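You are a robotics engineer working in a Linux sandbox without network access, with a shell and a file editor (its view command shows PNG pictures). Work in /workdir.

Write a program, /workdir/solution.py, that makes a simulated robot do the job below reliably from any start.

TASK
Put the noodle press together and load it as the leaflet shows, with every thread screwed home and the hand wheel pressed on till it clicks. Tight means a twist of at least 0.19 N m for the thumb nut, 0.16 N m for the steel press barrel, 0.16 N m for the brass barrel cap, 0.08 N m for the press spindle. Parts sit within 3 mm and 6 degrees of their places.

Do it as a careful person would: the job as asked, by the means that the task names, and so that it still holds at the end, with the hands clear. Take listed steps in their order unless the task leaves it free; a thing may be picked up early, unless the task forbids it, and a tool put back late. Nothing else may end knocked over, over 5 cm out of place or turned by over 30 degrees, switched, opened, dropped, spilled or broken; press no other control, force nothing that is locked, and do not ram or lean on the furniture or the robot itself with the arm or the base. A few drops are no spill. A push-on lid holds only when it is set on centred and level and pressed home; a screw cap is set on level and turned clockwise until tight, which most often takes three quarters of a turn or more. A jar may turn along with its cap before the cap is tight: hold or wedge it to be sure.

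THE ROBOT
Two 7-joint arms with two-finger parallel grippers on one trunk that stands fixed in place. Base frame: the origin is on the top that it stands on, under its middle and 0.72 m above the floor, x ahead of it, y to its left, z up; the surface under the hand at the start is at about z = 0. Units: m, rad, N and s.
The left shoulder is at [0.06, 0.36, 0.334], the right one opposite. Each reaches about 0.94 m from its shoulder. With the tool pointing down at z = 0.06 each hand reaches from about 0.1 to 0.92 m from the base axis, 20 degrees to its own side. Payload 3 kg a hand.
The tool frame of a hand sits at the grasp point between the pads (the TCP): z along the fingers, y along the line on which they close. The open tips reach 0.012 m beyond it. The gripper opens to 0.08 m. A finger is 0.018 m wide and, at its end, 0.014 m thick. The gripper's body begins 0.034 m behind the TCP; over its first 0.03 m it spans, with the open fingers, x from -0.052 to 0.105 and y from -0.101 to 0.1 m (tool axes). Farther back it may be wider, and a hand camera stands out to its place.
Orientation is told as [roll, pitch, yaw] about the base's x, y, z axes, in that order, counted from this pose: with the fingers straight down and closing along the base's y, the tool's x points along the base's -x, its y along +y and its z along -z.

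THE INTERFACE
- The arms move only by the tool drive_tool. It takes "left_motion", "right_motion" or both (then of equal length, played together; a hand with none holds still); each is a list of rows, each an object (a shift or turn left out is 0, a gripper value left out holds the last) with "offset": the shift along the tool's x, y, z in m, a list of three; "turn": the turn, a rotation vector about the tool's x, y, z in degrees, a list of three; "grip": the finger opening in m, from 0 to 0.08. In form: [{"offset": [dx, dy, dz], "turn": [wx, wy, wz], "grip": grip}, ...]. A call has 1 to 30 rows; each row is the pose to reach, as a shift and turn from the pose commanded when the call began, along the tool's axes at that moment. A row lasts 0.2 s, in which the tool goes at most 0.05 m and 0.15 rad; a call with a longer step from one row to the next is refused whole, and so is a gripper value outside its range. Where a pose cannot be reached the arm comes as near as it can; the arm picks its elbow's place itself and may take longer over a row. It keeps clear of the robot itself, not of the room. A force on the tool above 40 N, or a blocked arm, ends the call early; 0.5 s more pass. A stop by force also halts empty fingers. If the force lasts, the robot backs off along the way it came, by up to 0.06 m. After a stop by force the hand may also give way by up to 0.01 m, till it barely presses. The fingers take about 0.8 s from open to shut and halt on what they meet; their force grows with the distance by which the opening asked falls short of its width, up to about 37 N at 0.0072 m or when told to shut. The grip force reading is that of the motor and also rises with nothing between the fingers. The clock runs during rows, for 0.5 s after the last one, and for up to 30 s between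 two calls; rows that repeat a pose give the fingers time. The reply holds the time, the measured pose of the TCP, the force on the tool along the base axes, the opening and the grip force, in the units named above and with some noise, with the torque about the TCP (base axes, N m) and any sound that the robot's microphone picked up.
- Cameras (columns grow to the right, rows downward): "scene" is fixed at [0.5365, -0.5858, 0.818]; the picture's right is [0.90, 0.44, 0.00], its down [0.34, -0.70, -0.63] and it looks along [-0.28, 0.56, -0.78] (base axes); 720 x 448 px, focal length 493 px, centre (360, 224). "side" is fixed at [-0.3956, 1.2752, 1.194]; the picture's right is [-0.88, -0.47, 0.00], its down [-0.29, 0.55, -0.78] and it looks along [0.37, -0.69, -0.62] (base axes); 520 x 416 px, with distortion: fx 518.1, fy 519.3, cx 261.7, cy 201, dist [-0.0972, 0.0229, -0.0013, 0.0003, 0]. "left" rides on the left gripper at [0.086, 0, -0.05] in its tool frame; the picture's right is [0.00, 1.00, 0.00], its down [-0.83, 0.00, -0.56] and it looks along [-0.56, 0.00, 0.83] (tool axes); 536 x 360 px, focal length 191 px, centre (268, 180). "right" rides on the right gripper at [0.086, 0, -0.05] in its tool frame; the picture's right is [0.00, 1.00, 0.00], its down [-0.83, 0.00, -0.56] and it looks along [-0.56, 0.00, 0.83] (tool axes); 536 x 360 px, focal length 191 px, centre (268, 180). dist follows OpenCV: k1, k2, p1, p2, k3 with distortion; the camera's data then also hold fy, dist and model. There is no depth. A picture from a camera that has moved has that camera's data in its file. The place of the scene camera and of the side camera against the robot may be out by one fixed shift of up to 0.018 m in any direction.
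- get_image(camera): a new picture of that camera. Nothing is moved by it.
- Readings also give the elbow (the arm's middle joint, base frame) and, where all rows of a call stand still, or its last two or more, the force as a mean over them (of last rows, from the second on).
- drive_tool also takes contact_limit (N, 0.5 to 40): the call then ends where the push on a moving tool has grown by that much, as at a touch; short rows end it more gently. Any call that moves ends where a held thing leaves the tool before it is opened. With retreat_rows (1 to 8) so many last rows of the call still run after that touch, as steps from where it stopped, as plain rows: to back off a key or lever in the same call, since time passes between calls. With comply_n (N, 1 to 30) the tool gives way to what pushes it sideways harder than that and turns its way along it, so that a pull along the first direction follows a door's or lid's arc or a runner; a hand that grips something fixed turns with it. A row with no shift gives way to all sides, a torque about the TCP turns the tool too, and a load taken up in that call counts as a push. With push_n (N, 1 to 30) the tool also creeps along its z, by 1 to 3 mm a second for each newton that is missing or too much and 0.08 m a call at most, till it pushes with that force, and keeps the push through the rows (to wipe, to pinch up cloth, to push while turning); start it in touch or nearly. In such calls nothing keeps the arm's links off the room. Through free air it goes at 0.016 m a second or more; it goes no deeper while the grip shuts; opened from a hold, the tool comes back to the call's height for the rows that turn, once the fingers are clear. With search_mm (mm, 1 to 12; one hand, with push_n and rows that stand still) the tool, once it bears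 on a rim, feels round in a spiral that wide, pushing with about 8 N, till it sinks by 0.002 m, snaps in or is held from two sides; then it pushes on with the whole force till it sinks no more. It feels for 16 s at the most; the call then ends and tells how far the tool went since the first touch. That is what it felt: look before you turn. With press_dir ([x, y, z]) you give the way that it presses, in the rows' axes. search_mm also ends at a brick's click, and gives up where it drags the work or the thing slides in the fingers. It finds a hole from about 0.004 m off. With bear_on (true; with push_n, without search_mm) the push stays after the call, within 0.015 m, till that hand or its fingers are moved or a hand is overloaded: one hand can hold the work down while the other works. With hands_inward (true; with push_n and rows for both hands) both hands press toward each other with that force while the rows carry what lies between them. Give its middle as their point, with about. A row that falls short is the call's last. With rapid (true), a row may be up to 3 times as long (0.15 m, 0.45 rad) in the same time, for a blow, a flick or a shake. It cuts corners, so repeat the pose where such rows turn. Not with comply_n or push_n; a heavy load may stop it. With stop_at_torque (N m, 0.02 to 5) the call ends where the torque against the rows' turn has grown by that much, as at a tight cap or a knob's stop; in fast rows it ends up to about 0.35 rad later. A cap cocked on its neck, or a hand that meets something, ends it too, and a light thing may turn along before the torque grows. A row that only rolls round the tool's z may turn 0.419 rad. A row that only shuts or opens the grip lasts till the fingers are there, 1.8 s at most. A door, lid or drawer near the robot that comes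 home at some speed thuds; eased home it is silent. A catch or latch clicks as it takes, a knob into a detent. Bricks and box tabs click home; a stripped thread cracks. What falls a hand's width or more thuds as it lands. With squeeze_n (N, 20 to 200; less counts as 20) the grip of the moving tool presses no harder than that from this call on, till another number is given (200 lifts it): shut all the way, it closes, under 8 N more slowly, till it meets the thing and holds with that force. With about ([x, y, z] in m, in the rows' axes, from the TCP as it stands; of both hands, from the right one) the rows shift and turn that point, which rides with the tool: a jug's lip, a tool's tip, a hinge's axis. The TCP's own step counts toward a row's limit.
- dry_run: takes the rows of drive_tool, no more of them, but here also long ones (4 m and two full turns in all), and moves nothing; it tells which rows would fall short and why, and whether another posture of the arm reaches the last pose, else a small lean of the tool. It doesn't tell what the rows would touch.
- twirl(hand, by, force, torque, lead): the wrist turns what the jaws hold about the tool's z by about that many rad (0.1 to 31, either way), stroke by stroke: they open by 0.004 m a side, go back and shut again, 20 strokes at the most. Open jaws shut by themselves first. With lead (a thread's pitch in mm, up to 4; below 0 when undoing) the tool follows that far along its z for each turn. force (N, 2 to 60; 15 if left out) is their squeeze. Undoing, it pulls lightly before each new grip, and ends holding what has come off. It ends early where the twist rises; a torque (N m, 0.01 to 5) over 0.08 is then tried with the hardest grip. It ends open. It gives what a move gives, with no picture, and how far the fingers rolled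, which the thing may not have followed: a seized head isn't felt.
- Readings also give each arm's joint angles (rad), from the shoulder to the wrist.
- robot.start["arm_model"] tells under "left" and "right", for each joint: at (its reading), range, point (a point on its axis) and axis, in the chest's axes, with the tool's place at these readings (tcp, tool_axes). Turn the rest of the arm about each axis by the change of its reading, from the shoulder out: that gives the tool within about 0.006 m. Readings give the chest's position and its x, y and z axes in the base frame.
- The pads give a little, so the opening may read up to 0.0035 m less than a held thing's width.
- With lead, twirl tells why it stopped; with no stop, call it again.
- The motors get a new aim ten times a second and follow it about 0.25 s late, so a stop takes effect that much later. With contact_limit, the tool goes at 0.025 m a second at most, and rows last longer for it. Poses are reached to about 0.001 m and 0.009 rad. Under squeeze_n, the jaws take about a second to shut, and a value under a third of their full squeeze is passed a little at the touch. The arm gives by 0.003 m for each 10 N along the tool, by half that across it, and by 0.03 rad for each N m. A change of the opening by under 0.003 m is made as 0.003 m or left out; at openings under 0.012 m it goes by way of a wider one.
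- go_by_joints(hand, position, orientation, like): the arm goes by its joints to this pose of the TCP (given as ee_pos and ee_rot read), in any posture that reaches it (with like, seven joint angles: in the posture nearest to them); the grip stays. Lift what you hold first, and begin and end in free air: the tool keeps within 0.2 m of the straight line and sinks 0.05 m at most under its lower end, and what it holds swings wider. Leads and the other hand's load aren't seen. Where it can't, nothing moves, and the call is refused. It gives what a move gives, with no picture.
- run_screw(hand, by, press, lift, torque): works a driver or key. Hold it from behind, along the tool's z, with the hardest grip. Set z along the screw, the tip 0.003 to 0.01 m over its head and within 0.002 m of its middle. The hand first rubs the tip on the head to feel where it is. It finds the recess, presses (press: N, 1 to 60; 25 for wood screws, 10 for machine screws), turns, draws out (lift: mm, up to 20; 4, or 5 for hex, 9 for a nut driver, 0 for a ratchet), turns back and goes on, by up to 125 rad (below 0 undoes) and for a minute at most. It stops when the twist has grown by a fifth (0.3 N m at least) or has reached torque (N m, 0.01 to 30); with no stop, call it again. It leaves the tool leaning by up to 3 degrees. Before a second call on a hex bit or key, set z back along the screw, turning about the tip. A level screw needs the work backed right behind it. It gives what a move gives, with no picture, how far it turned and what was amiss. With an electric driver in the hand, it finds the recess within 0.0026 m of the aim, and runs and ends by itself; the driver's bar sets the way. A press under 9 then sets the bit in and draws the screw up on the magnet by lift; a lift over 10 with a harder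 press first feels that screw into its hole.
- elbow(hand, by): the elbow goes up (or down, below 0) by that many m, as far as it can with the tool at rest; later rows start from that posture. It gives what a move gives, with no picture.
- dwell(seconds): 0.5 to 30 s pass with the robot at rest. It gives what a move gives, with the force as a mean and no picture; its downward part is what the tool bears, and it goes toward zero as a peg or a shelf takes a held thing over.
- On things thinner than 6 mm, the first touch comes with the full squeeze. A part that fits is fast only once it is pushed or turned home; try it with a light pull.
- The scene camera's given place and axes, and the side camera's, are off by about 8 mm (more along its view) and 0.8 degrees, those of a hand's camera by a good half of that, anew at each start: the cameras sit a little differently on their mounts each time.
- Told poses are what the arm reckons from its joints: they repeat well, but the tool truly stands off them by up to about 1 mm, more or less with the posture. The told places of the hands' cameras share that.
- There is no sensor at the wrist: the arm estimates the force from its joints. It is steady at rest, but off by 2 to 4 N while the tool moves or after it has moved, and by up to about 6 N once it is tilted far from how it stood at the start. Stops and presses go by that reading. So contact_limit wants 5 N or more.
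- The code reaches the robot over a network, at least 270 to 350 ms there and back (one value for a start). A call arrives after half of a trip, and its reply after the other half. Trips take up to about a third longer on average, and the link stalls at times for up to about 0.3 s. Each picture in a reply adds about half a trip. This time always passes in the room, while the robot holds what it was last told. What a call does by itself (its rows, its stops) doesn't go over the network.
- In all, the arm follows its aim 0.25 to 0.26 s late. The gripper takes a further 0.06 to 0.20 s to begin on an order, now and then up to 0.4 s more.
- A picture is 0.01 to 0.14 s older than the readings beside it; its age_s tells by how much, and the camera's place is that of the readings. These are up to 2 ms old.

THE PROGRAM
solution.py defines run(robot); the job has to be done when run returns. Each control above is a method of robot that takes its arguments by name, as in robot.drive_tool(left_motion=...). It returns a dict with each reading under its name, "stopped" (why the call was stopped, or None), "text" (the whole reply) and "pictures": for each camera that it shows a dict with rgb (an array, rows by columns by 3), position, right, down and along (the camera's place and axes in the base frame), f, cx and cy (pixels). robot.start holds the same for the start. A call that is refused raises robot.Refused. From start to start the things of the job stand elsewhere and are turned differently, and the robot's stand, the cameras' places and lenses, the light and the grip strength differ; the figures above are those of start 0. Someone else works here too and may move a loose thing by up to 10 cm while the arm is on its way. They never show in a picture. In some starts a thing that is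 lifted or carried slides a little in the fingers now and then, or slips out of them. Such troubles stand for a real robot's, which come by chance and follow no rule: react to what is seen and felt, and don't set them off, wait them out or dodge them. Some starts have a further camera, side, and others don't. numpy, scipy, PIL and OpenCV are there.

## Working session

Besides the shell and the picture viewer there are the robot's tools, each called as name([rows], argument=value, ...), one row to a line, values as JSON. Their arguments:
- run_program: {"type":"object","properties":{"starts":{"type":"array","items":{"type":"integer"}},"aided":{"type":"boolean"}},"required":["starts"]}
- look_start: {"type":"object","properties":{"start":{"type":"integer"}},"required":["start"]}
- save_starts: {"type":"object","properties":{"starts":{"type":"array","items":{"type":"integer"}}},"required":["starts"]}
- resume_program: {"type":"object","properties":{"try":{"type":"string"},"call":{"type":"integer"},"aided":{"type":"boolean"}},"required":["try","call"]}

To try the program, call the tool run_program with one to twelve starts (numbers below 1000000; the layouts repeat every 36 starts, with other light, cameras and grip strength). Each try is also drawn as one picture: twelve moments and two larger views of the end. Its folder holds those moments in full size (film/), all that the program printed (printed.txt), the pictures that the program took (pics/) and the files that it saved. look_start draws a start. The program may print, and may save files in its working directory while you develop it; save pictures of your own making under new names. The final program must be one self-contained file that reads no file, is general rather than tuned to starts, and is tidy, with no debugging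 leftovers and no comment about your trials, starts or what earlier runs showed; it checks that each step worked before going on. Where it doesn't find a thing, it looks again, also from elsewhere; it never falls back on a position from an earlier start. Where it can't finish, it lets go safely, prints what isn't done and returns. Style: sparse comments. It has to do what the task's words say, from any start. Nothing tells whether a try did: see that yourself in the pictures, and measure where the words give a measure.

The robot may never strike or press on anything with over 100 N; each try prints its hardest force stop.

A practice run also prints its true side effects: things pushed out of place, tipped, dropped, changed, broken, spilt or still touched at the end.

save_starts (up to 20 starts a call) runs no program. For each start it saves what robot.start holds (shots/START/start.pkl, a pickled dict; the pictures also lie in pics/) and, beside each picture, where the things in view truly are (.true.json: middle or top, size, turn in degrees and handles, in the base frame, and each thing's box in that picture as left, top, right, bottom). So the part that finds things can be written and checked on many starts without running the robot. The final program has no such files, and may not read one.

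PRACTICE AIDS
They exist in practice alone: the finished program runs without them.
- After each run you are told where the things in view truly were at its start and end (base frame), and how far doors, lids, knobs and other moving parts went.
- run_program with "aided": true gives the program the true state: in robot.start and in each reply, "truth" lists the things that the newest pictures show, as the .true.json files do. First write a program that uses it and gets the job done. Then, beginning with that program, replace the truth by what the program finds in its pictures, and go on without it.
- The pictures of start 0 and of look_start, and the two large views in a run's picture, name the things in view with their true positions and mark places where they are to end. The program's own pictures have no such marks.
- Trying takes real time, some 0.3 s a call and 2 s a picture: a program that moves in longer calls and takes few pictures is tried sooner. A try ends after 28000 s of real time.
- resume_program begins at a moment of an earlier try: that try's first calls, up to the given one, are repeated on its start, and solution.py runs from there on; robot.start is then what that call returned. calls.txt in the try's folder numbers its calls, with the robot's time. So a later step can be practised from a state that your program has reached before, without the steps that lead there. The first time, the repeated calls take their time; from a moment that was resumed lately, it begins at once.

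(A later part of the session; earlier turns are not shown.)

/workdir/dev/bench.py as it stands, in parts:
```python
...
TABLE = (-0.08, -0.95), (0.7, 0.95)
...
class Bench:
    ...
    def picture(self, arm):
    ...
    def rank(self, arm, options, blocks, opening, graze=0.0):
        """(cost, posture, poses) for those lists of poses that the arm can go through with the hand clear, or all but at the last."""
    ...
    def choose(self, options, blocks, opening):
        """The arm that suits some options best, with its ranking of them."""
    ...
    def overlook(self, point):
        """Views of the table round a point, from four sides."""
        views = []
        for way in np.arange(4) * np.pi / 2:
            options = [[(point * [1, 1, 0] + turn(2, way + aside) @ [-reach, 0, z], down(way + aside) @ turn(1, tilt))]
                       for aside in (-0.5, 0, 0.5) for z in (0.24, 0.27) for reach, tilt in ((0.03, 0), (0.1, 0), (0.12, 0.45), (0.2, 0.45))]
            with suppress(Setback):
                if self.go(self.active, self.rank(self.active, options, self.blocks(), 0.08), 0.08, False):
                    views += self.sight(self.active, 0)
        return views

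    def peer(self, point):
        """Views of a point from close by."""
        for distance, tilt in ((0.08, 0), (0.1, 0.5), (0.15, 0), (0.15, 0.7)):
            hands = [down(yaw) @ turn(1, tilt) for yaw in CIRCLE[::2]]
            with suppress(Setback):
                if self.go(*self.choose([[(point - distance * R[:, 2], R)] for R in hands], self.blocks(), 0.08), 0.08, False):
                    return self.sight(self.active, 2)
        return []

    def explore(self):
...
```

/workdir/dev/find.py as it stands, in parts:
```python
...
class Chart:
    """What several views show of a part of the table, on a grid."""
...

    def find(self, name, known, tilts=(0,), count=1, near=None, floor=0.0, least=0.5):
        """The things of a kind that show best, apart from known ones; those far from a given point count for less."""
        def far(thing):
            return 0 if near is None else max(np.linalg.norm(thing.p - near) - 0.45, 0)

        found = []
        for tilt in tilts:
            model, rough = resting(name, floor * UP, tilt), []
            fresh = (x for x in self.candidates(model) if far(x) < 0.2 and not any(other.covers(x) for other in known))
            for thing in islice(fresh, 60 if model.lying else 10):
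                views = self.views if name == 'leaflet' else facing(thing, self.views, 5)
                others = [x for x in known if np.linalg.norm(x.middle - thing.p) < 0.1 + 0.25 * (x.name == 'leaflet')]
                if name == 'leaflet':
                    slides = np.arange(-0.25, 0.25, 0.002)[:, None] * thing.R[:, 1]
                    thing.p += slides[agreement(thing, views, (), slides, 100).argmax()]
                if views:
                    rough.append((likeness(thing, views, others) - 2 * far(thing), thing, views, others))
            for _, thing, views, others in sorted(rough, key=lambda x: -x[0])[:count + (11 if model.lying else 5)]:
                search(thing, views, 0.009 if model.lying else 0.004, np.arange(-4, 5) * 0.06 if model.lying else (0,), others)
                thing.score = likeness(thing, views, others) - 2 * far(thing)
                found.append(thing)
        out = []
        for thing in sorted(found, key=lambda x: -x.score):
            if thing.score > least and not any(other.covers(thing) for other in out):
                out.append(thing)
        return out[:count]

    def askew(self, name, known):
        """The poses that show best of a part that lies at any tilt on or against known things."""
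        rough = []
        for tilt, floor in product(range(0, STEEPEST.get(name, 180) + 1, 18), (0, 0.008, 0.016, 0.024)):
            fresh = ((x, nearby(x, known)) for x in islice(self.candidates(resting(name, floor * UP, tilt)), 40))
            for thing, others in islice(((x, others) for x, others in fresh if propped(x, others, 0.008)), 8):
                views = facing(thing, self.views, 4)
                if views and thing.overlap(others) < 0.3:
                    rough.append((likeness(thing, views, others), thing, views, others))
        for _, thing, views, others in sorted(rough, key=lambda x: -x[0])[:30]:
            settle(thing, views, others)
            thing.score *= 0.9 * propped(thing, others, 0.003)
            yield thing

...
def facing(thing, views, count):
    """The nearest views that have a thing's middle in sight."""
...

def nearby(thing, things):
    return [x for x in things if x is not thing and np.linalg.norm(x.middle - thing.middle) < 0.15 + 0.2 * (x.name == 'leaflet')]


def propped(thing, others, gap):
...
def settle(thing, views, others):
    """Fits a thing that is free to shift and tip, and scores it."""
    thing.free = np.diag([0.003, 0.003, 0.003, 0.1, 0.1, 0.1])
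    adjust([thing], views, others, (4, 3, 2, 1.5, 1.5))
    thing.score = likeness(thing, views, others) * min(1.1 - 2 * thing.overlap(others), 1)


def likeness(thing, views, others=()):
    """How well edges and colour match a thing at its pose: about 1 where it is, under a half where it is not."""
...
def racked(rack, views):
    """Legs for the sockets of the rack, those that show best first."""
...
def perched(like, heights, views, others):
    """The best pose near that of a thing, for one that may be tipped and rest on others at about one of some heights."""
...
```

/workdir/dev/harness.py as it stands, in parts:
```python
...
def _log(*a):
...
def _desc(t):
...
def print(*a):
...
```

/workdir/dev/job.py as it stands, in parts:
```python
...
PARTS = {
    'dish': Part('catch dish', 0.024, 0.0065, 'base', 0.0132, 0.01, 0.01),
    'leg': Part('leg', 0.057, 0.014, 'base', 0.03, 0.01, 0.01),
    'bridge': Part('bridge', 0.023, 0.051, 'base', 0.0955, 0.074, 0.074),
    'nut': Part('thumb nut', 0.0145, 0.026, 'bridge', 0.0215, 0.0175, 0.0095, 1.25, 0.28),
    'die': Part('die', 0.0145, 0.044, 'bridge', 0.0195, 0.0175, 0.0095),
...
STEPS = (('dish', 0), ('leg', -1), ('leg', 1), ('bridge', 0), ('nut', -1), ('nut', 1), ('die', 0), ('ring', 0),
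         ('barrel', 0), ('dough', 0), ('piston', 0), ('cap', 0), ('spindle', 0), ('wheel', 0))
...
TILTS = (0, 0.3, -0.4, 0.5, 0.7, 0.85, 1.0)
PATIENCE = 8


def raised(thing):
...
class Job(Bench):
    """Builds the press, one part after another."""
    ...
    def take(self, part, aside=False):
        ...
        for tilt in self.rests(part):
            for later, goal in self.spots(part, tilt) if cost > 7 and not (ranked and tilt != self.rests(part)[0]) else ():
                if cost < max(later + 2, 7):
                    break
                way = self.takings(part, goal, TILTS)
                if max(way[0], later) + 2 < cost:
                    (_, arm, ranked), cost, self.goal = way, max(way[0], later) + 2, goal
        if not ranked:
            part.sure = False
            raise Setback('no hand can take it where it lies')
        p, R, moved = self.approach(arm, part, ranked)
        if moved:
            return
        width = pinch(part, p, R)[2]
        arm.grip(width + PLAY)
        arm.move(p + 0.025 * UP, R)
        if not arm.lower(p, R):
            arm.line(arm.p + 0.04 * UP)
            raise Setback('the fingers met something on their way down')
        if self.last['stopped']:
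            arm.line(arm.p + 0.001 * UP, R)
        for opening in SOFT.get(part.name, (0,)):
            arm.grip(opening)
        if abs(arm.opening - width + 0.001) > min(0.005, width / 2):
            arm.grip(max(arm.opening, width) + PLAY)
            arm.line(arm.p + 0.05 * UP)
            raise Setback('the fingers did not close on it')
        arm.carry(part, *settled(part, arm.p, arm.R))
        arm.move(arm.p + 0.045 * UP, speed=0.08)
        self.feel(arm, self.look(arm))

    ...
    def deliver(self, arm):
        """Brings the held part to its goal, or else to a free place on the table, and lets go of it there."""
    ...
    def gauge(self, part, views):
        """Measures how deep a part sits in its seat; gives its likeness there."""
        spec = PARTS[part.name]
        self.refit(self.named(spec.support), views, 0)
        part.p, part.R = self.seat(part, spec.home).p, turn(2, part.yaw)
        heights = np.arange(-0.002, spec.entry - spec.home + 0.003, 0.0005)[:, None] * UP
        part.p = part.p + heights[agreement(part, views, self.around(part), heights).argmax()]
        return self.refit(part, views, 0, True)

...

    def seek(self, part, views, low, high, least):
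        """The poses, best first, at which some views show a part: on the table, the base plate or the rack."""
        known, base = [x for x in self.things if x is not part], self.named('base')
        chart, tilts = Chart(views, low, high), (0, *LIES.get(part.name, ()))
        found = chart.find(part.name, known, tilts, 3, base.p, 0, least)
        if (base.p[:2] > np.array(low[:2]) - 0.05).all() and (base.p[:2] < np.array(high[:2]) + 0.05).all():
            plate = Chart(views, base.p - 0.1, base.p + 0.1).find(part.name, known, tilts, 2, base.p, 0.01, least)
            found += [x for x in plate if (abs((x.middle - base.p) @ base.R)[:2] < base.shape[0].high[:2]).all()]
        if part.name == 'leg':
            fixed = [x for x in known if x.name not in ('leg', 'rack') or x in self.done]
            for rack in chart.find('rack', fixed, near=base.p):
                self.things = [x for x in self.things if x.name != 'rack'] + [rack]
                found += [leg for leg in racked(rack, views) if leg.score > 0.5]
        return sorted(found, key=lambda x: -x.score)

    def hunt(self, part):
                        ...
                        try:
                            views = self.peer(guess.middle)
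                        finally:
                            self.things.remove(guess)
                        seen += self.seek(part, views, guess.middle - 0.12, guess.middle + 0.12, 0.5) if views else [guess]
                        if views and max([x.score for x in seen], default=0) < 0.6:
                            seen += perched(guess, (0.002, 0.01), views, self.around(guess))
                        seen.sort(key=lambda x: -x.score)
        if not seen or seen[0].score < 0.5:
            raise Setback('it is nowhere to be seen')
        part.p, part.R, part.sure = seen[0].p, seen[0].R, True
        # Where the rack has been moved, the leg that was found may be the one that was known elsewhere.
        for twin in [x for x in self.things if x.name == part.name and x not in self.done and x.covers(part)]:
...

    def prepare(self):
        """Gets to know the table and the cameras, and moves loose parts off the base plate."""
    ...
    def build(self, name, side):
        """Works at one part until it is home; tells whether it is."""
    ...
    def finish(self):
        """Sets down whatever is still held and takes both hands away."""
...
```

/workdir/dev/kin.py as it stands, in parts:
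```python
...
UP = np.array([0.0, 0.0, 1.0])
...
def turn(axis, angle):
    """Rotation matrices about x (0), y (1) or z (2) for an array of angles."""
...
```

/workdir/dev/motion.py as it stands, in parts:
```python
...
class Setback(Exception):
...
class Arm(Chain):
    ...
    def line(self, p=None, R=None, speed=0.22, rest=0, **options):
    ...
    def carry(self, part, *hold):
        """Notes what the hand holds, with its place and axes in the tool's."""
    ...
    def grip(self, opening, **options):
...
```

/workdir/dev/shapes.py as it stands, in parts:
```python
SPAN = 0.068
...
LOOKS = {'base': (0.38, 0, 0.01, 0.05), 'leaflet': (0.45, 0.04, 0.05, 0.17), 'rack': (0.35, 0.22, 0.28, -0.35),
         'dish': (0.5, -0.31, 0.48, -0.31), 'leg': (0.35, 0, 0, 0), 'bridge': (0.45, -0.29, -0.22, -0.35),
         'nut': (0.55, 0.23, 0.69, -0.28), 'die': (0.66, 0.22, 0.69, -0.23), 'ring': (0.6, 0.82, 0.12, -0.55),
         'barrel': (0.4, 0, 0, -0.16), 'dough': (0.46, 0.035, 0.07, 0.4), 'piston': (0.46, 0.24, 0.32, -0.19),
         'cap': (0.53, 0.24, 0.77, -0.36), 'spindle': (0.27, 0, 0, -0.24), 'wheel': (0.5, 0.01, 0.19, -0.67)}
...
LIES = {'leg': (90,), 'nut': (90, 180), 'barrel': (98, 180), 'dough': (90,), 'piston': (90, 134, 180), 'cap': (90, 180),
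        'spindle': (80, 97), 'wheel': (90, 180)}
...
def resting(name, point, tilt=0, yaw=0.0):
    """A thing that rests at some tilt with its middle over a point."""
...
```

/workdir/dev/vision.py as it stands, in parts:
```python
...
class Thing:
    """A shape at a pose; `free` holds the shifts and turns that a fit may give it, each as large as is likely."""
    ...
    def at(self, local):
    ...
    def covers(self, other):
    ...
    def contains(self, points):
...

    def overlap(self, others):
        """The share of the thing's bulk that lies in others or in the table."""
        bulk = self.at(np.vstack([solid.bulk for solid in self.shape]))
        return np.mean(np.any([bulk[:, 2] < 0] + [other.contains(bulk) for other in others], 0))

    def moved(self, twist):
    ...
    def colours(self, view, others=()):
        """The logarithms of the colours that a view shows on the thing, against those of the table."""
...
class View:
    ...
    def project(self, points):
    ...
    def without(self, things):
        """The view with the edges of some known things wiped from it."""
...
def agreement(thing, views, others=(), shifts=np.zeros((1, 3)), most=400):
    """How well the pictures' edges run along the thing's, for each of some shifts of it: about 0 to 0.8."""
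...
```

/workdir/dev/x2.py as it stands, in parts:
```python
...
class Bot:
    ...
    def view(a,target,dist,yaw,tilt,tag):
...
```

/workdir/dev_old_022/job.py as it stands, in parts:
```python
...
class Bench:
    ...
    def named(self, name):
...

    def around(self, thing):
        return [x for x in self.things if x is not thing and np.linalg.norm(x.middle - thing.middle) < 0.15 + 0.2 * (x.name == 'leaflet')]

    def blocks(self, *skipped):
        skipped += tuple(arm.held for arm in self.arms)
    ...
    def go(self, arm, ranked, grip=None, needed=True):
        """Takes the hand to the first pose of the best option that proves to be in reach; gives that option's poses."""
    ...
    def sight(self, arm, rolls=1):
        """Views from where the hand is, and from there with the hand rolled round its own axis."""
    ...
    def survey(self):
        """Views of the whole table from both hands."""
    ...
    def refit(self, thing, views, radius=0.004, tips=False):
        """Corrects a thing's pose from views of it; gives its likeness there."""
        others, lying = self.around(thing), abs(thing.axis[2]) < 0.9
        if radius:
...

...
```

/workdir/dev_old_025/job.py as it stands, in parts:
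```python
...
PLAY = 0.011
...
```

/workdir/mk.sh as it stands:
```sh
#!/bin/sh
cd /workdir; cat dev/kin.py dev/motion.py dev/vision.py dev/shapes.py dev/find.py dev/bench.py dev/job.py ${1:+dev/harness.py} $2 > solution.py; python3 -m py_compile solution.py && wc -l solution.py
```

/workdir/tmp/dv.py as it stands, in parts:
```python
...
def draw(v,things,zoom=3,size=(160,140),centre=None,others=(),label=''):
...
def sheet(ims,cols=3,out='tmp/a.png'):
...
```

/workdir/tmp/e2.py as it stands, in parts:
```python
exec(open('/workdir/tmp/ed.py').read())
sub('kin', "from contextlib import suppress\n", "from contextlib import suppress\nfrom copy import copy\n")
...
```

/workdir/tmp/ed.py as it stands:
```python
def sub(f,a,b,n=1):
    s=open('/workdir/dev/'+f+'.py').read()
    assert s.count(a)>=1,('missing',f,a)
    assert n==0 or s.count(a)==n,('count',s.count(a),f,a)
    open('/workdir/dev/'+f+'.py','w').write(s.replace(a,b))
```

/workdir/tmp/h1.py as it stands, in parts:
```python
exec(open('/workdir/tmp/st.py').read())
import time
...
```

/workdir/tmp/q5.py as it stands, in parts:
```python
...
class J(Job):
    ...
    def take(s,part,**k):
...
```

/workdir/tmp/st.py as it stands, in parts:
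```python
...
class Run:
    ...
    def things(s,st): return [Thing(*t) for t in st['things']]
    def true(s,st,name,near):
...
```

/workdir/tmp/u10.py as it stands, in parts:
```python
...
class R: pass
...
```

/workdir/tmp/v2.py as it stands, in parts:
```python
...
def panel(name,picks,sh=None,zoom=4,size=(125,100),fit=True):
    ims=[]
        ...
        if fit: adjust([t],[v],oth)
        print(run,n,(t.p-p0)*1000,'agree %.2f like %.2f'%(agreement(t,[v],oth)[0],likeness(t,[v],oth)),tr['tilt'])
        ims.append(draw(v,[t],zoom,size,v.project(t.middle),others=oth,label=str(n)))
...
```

```bash
cd /workdir && cat > tmp/h2.py <<'E'
exec(open('/workdir/tmp/st.py').read())
ims=[]
for run,n,name in eval(sys.argv[1]):
    r=Run(run); st=[s for s in r.S if s['n']==n and s['tag'].startswith('seek')][0]
    views=r.views(st); known=r.things(st); tr=r.true(st,name,views[0].p); true=np.array(tr['centre'])
    ch=Chart([v.without(known) for v in views],true-0.05,true+0.05)
    f=ch.find(name,known,(0,*LIES.get(name,())),3,None,0,0.1)+list(ch.askew(name,known)); t=max(f,key=lambda x:x.score); oth=nearby(t,known)
    for v in views[:3]:
        col=t.colours(v,oth); m=np.median(col,0) if len(col) else np.zeros(3)
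        print(run,n,'%.2f'%t.score,'agree %.2f'%agreement(t,[v],oth)[0],'tint',np.array([m[0]-m[1],m[1]-m[2],m.mean()]),LOOKS[name])
        ims.append(draw(v,[t],3,(130,100),v.project(t.middle),others=oth))
sheet(ims,3)
E
OMP_NUM_THREADS=1 python3 tmp/h2.py "[('024_start21',668,'ring'),('024_start30',582,'ring')]"
```

```text
024_start21 668 0.36 agree 0.69 tint [ 0.73  0.02 -0.47] (0.6, 0.82, 0.12, -0.55)
024_start21 668 0.36 agree 0.68 tint [ 0.9   0.08 -0.97] (0.6, 0.82, 0.12, -0.55)
024_start21 668 0.36 agree 0.66 tint [ 0.78  0.02 -0.82] (0.6, 0.82, 0.12, -0.55)
024_start30 582 0.71 agree 0.58 tint [ 0.76  0.06 -0.48] (0.6, 0.82, 0.12, -0.55)
024_start30 582 0.71 agree 0.44 tint [ 0.73  0.04 -0.6 ] (0.6, 0.82, 0.12, -0.55)
024_start30 582 0.71 agree 0.00 tint [0. 0. 0.] (0.6, 0.82, 0.12, -0.55)
```

View /workdir/tmp/a.png

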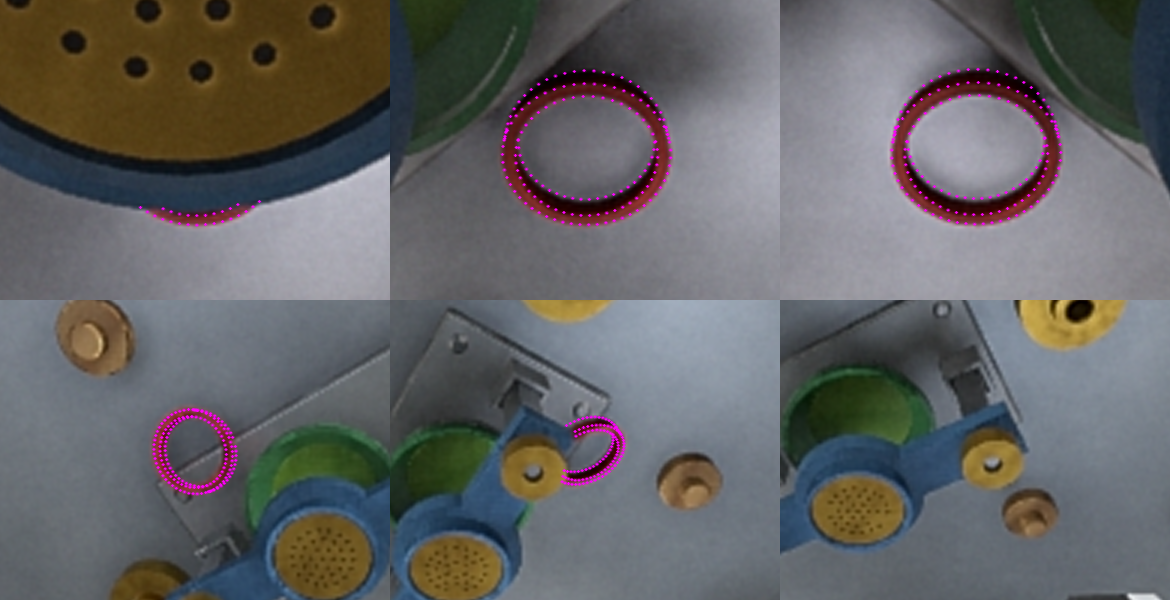

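```bash
cd /workdir && cat > tmp/e3.py <<'E'
exec(open('/workdir/tmp/ed.py').read())
sub('find', "    return [x for x in things if x is not thing and np.linalg.norm(x.middle - thing.middle) < 0.15 + 0.2 * (x.name == 'leaflet')]",
 "    \"\"\"Those of some things that may touch or hide a thing.\"\"\"\n    return [x for x in things if x is not thing and np.linalg.norm((x.middle - thing.middle)[:2]) < 0.125 + x.middle[2] * (1 + (x.name == 'leaflet'))]")
sub('find', "                others = [x for x in known if np.linalg.norm(x.middle - thing.p) < 0.1 + 0.25 * (x.name == 'leaflet')]\n", "                others = nearby(thing, known)\n")
sub('find', "                thing.score = likeness(thing, views, others) - 2 * far(thing)\n", "                thing.score = likeness(thing, views, others) * thing.room(others) - 2 * far(thing)\n")
sub('find', "if views and thing.overlap(others) < 0.3:", "if views and thing.room(others) > 0.5:")
sub('find', "thing.score *= 0.9 * propped(thing, others, 0.003)", "thing.score *= 0.9 * thing.room(others) * propped(thing, others, 0.003)")
sub('find', "    thing.score = likeness(thing, views, others) * min(1.1 - 2 * thing.overlap(others), 1)", "    thing.score = likeness(thing, views, others)")
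sub('find', "near=None, floor=0.0, least=0.5):", "near=None, least=0.5):")
sub('find', "resting(name, floor * UP, tilt), []", "resting(name, np.zeros(3), tilt), []")
sub('vision', """    def overlap(self, others):
        \"\"\"The share of the thing's bulk that lies in others or in the table.\"\"\"
        bulk = self.at(np.vstack([solid.bulk for solid in self.shape]))
        return np.mean(np.any([bulk[:, 2] < 0] + [other.contains(bulk) for other in others], 0))
""", """    def room(self, others):
        \"\"\"1 where there is room for the thing, and less the more of it lies in others or in the table.\"\"\"
        bulk = self.at(np.vstack([solid.bulk for solid in self.shape]))
        return min(1.1 - 2 * np.mean(np.any([bulk[:, 2] < 0] + [other.contains(bulk) for other in others], 0)), 1)
""")
sub('bench', """    def around(self, thing):
        return [x for x in self.things if x is not thing and np.linalg.norm(x.middle - thing.middle) < 0.15 + 0.2 * (x.name == 'leaflet')]

""", "")
sub('bench', "self.around(thing)", "nearby(thing, self.things)")
sub('job', "self.around(part)", "nearby(part, self.things)")
sub('bench', """        for distance, tilt in ((0.08, 0), (0.1, 0.5), (0.15, 0), (0.15, 0.7)):""", """        views = []
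        for distance, tilt in ((0.08, 0), (0.1, 0.5), (0.15, 0), (0.15, 0.7)):""")
sub('bench', """                if self.go(*self.choose([[(point - distance * R[:, 2], R)] for R in hands], self.blocks(), 0.08), 0.08, False):
                    return self.sight(self.active, 2)
        return []
""", """                if len(views) < 2 and self.go(*self.choose([[(point - distance * R[:, 2], R)] for R in hands], self.blocks(), 0.08), 0.08, False):
                    views += self.sight(self.active, 2)
        return views
""")
s=open('/workdir/dev/job.py').read()
a=s.index("    def seek(self"); b=s.index("        if not seen or seen[0].score < 0.5:")
s=s[:a]+'''    def seek(self, part, views, low, high):
        """The poses, best first, at which some views show a part: on the table, in the rack or on other things."""
        chart, base = Chart([view.without(self.things) for view in views], low, high), self.named('base')
        found = chart.find(part.name, self.things, (0, *LIES.get(part.name, ())), 3, base.p, 0.35)
        if part.name == 'leg':
            fixed = [x for x in self.things if x.name not in ('leg', 'rack') or x in self.done]
            for rack in Chart(views, low, high).find('rack', fixed, near=base.p):
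                self.things = [x for x in self.things if x.name != 'rack'] + [rack]
                found += racked(rack, views)
        if max([x.score for x in found], default=0) < CERTAIN:
            found += chart.askew(part.name, self.things)
        return distinct(found, 0.35)

    def hunt(self, part):
        """Looks for a part at its seat and round the place where it was last known, and then over the whole table."""
        spec, last, seen = PARTS[part.name], part.middle, []
        seat = self.seat(part, spec.home) if any(x.name == spec.support for x in self.things) else None
        self.things = [x for x in self.things if x is not part]
        if seat and np.linalg.norm((last - seat.p)[:2]) < 0.07:
            views, guess = self.peer(seat.middle + (spec.entry - spec.home) * UP), Thing(part.name, seat.p, seat.R)
            guess.score = self.gauge(guess, views) if views else 0
            heights = {max(spec.entry - spec.home + z, 0) for z in (-1, -0.008, 0, 0.008)}
            seen = [guess] if guess.score > 0.75 else perched(seat, heights, views, nearby(seat, self.things))
        for enough, wide in ((0.7, False), (0.6, True)):
            if not seen or seen[0].score < enough:
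                views = self.survey() if wide else self.overlook(last)
                for guess in self.seek(part, views, *(TABLE if wide else (last - 0.22, last + 0.22)))[:3] if views else ():
                    if not seen or seen[0].score < CERTAIN:
                        self.things.append(guess)
                        close = self.peer(guess.middle)
                        self.things.remove(guess)
                        found = self.seek(part, close + facing(guess, views, 2), guess.middle - 0.12, guess.middle + 0.12)
                        seen = distinct(seen + found, 0)
'''+s[b:]
open('/workdir/dev/job.py','w').write(s)
sub('job', "PATIENCE = 8\n", "CERTAIN, PATIENCE = 0.8, 10\n")
sub('find', """        out = []
        for thing in sorted(found, key=lambda x: -x.score):
            if thing.score > least and not any(other.covers(thing) for other in out):
                out.append(thing)
        return out[:count]
""", """        return distinct(found, least)[:count]
""")
sub('find', "def nearby(thing", """def distinct(things, least):
    \"\"\"The things that score well enough, the best first and one to a place.\"\"\"
    out = []
    for thing in sorted(things, key=lambda x: -x.score):
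        if thing.score > least and not any(other.covers(thing) for other in out):
            out.append(thing)
    return out


def nearby(thing""")
sub('job', """            arm.line(arm.p + 0.04 * UP)
            raise Setback('the fingers met""", """            part.sure = False
            arm.line(arm.p + 0.04 * UP)
            raise Setback('the fingers met""")
sub('job', """            arm.grip(max(arm.opening, width) + PLAY)
""", """            part.sure = False
            arm.grip(max(arm.opening, width) + PLAY)
""")
E
python3 tmp/e3.py && grep -n "around" dev/*.py | grep -v "^dev/x"; cat tmp/u10.py; cat tmp/q5.py
```

```text
# offline test of Bench.explore on saved surveys
import sys,time,pickle,os,glob
os.chdir('/workdir')
exec(open('tmp/dv.py').read()); exec(open('dev/bench.py').read()); exec(open('dev/job.py').read())
class R: pass
for s in eval(sys.argv[1]):
    r=R(); r.start=pickle.load(open(f'shots/{s%36}/start.pkl','rb')); job=Job(r)
    V,lens=survey(run_of(s))
    for a in job.arms: a.lens=lens[a.side]; a.line=lambda *x,**k: True
    job.park=lambda a: None; job.survey=lambda: V; calibrate_=calibrate; calibrate=lambda *a: None
    t0=time.process_time(); job.explore(); calibrate=calibrate_
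    T=truth(s); line=[]
    for n in sorted({x.name for x in T}):
        tt=[x for x in T if x.name==n]; ff=[x for x in job.things if x.name==n]
        errs=[min([np.linalg.norm((x.p-f.middle)[:2]) for f in ff],default=9) for x in tt]
        if max(errs)>0.0025 or n in('leg','spindle','nut'): line.append('%s %s sc %s'%(n,np.round(np.array(errs)*1000,1),[round(float(f.score),2) for f in ff]))
    print(s,'%.0fs'%(time.process_time()-t0),len(job.room),'leaf',sum(x.name=='leaflet' for x in job.things),' | '.join(line),flush=True)
    pickle.dump(([(k.name,k.p,k.R) for k in job.things],job.room),open(f'tmp/world{s}.pkl','wb'))
# planner feasibility on known worlds, no vision
import os,sys,time,pickle; os.chdir('/workdir')
for f in ('kin','motion','vision','shapes','find','bench','job'): exec(open(f'dev/{f}.py').read())
exec(open('tmp/mock.py').read())
class M(Mock):
    width=0; calls=0
    def drive_tool(s,left_motion=None,right_motion=None,**k):
        r=super().drive_tool(left_motion,right_motion,**k); h='left' if left_motion else 'right'; rows=left_motion or right_motion
        s.calls+=1
        if 'grip' in rows[-1]: r[h+'_opening']=max(rows[-1]['grip'],s.width-0.001)
        if 'push_n' in k: r['text']='heard: snap'
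        return r
    def twirl(s,**k):
        s.r['t']+=40; return dict(s.r,stopped='torque asked for')
adjust=lambda *a,**k: None
class J(Job):
    def look(s,arm): s.pics+=1; return None
    def refit(s,*a,**k): return 1.0
    def feel(s,arm,view): return 1.0
    def hunt(s,part): part.sure=True
    def inspect(s,arm,part):
        spec,seated=PARTS[part.name],raised(part)
        arm.line(arm.p-0.03*arm.R[:,2],speed=0.08); arm.line(arm.p+0.025*UP,grip=0.08 if part.name!='dish' else 0.03); s.sight(arm)
        if seated: part.p=s.seat(part,spec.home).p; part.R=turn(2,part.yaw)
        else: s.notes.append('relay %s %.0f'%(part.name,np.degrees(part.tilt)))
    def approach(s,arm,part,ranked):
        p,R,m=super().approach(arm,part,ranked); s.robot.width=pinch(part,p,R)[2]; return p,R,m
    def take(s,part,**k):
        super().take(part,**k); s.notes.append(s.active.side[0]); 
    def takings(s,*a):
        r=super().takings(*a); s.lastcost=r[0]; return r
np.set_printoptions(precision=3,suppress=True,linewidth=200)
if len(sys.argv)>2:
    _tr=Arm.travel
    def tr(a,goal,blocks,then=(),grip=None):
        r=_tr(a,goal,blocks,then,grip)
        if not r:
            hs=(0,0.025,0.05,0.08,0.11,0.15,0.2,0.25)
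            builtins.print('NOWAY',a.side,'from',a.p,a.R[:,2],a.q,'to',a.poses(goal)[0][0],a.poses(goal)[1][0][:,2],goal,'routes',len(list(a.routes(goal,blocks))),'lifts',[[round(a.sweep_gap(q,q,blocks)*1000) for _,q in a.lifted(x,*(y[0] for y in a.poses(x)))] for x in (a.q,goal)])
        return r
    Arm.travel=tr
    _mv=Arm.move
    def mv(a,*p,**k):
        p0=a.p
        try: _mv(a,*p,**k)
        except Setback:
            import traceback; builtins.print('SHORT',a.side,p0,'->',p[0],a.R[:,2],a.q,traceback.extract_stack()[-2].name); raise
    Arm.move=mv
import builtins; PATIENCE=1
for s in eval(sys.argv[1]):
    r=M(pickle.load(open(f'shots/{s%36}/start.pkl','rb'))); job=J(r); job.notes=[]; job.pics=0
    print=lambda *a,**k: job.notes.append('['+' '.join(map(str,a))+']')
    t0=time.process_time()
    for arm in job.arms: arm.line(np.r_[min(arm.p[0],0.58) if arm.p[2]>0.29 else arm.p[0],arm.p[1],max(arm.p[2],0.37)])
    for arm in sorted(job.arms,key=lambda arm:-arm.outward*arm.p[1]): job.park(arm)
    W,job.room=pickle.load(open(f'tmp/world{s}.pkl','rb')); job.things=[Thing(*x) for x in W]; job.active=job.arms[1]
    ok=True; job.prepare(); job.notes+=['untuned '+a.side for a in job.arms if not a.lens.tuned]
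    for step in STEPS:
        if not job.build(*step): ok=False; job.notes.append('FAILED '+step[0]); break
    job.finish()
    builtins.print(s,s%36,'OK' if ok else 'BAD','cpu %.0f sim %.0f calls %d pics %d'%(time.process_time()-t0,r.r['t'],r.calls,job.pics),' '.join(job.notes),flush=True)
```

```bash
cd /workdir && cat > dev/x11.py <<'E'


# ---- stress test: parts are let fall on purpose, then fetched again
def _stress(robot):
    job = Job(robot); job.prepare()
    rng = np.random.default_rng(int(abs(job.named('base').p[0]) * 1e7) % 9973)
    res = []

    def drop(arm):
        part = arm.held; base = job.named('base')
        for _ in range(30):
            f = rng.uniform(0.15, 0.8)
            xy = (arm.p * (1 - f) + base.p * f)[:2] + rng.normal(0, 0.02, 2)
            if np.linalg.norm(xy - base.p[:2]) < 0.06: continue
            z = rng.uniform(0.11, 0.17)
            tilt = rng.uniform(-0.5, 0.7)
            opts = [[(np.r_[xy, z], turn(2, y) @ arm.R @ turn(1, tilt))] for y in (0, 0.5, -0.5, 1, -1)]
            ranked = [x for x in job.rank(arm, opts, job.blocks(), 0.08) if x[0] < 4]
            if ranked and job.go(arm, ranked, None, False):
                break
        part.p = (arm.p + arm.R @ arm.hold[0]) * [1, 1, 0]; part.sure = False
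        arm.carry(None); arm.grip(0.08); arm.line(rest=5); job.picture(arm)
        _log('DROPPED', _desc(part))

    order = list(STEPS[:4]) + [STEPS[4:][i] for i in rng.permutation(10)]
    for k, (name, side) in enumerate(order):
        job.side, job.shunned = side, []
        for arm in job.arms: arm.failures = 0
        loose = [x for x in job.things if x.name == name and x not in job.done]
        if not loose: continue
        part, dropped, ok, setbacks = loose[0], name in ('dish', 'bridge') and rng.random() < 0.6, False, 0
        _log('=== STRESS', name, 'cpu %.0f' % _tm.process_time())
        if k >= 4:
            for s, n in (('barrel', 'bridge'), ('cap', 'barrel')):
                pass
        for _ in range(25):
            try:
                if job.active.held:
                    if not dropped:
                        dropped = True; drop(job.active)
                    elif job.goal is not None and raised(job.goal):
                        ok = True
                        if k >= 4:
                            job.goal = None; job.deliver(job.active)
                        break
                    else:
                        job.deliver(job.active)
                elif ok: break
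                elif not part.sure: job.hunt(part)
                else: job.take(part)
            except Setback as e:
                print(name, e); setbacks += 1; job.shunned += [job.aim] * bool(job.aim)
                if setbacks > 4: break
        res.append(name + ('' if ok else ' FAILED') + '(%d)' % setbacks)
        _log('=== RESULT', res[-1])
        if k < 4:
            if not ok or not _finish(job, part, name, side): break
        else:
            job.done.append(part)
            if part not in job.things and name in ('barrel', 'cap'): job.things.append(part)
            if job.active.held:
                job.active.carry(None); job.active.grip(0.08)
    job.finish(); print(' '.join(res[:7])); print(' '.join(res[7:]))


def _finish(job, part, name, side):
    try:
        job.deliver(job.active)
    except Setback as e:
        print(name, e)
    return job.build(name, side)


def _seat(job, part, height):
    b = job.named('base'); z = {'base': 0, 'bridge': 0.074, 'barrel': 0.086, 'cap': 0.14}[PARTS[part.name].support]
    return Thing(part.name, b.at([job.side * SPAN, 0, z + height]), turn(2, b.yaw))


Job.seat = _seat
_run = _stress
E
./mk.sh dev dev/x11.py; cp tmp/world36.pkl /tmp/w36.bak; (OMP_NUM_THREADS=1 python3 tmp/q5.py "[36,37]" 2>&1 | tail -5 | cut -c1-400 &  OMP_NUM_THREADS=1 python3 tmp/u10.py "range(36,39)" 2>&1 | tail -5; wait)
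```

```text
1929 solution.py
36 0 OK cpu 53 sim 1361 calls 524 pics 148 r r r l r r l relay die 0 l l l l relay dough 0 l r l l relay spindle 80 r r
37 1 OK cpu 14 sim 1239 calls 449 pics 128 r r r r r r r r l l r l r r
36 31s 91 leaf 3 leg [0.6 0.5] sc [1.0, 1.0] | nut [0.1 0.5] sc [1.08, 1.01] | spindle [0.6] sc [0.93]
37 33s 87 leaf 3 leg [1.  0.9] sc [1.0, 1.0] | nut [0.9 1.1] sc [1.03, 1.02] | spindle [1.5] sc [0.96]
38 31s 90 leaf 2 leg [0.5 0.5] sc [1.0, 0.8] | nut [1.1 0.9] sc [1.06, 0.96] | spindle [0.4] sc [0.99]
```

```bash
cd /workdir && mkdir -p /tmp/snap && (OMP_NUM_THREADS=1 nohup python3 tmp/q5.py "range(38,72)" > tmp/q5.txt 2>&1 &) ; sleep 3
```

```text
(no output)
```

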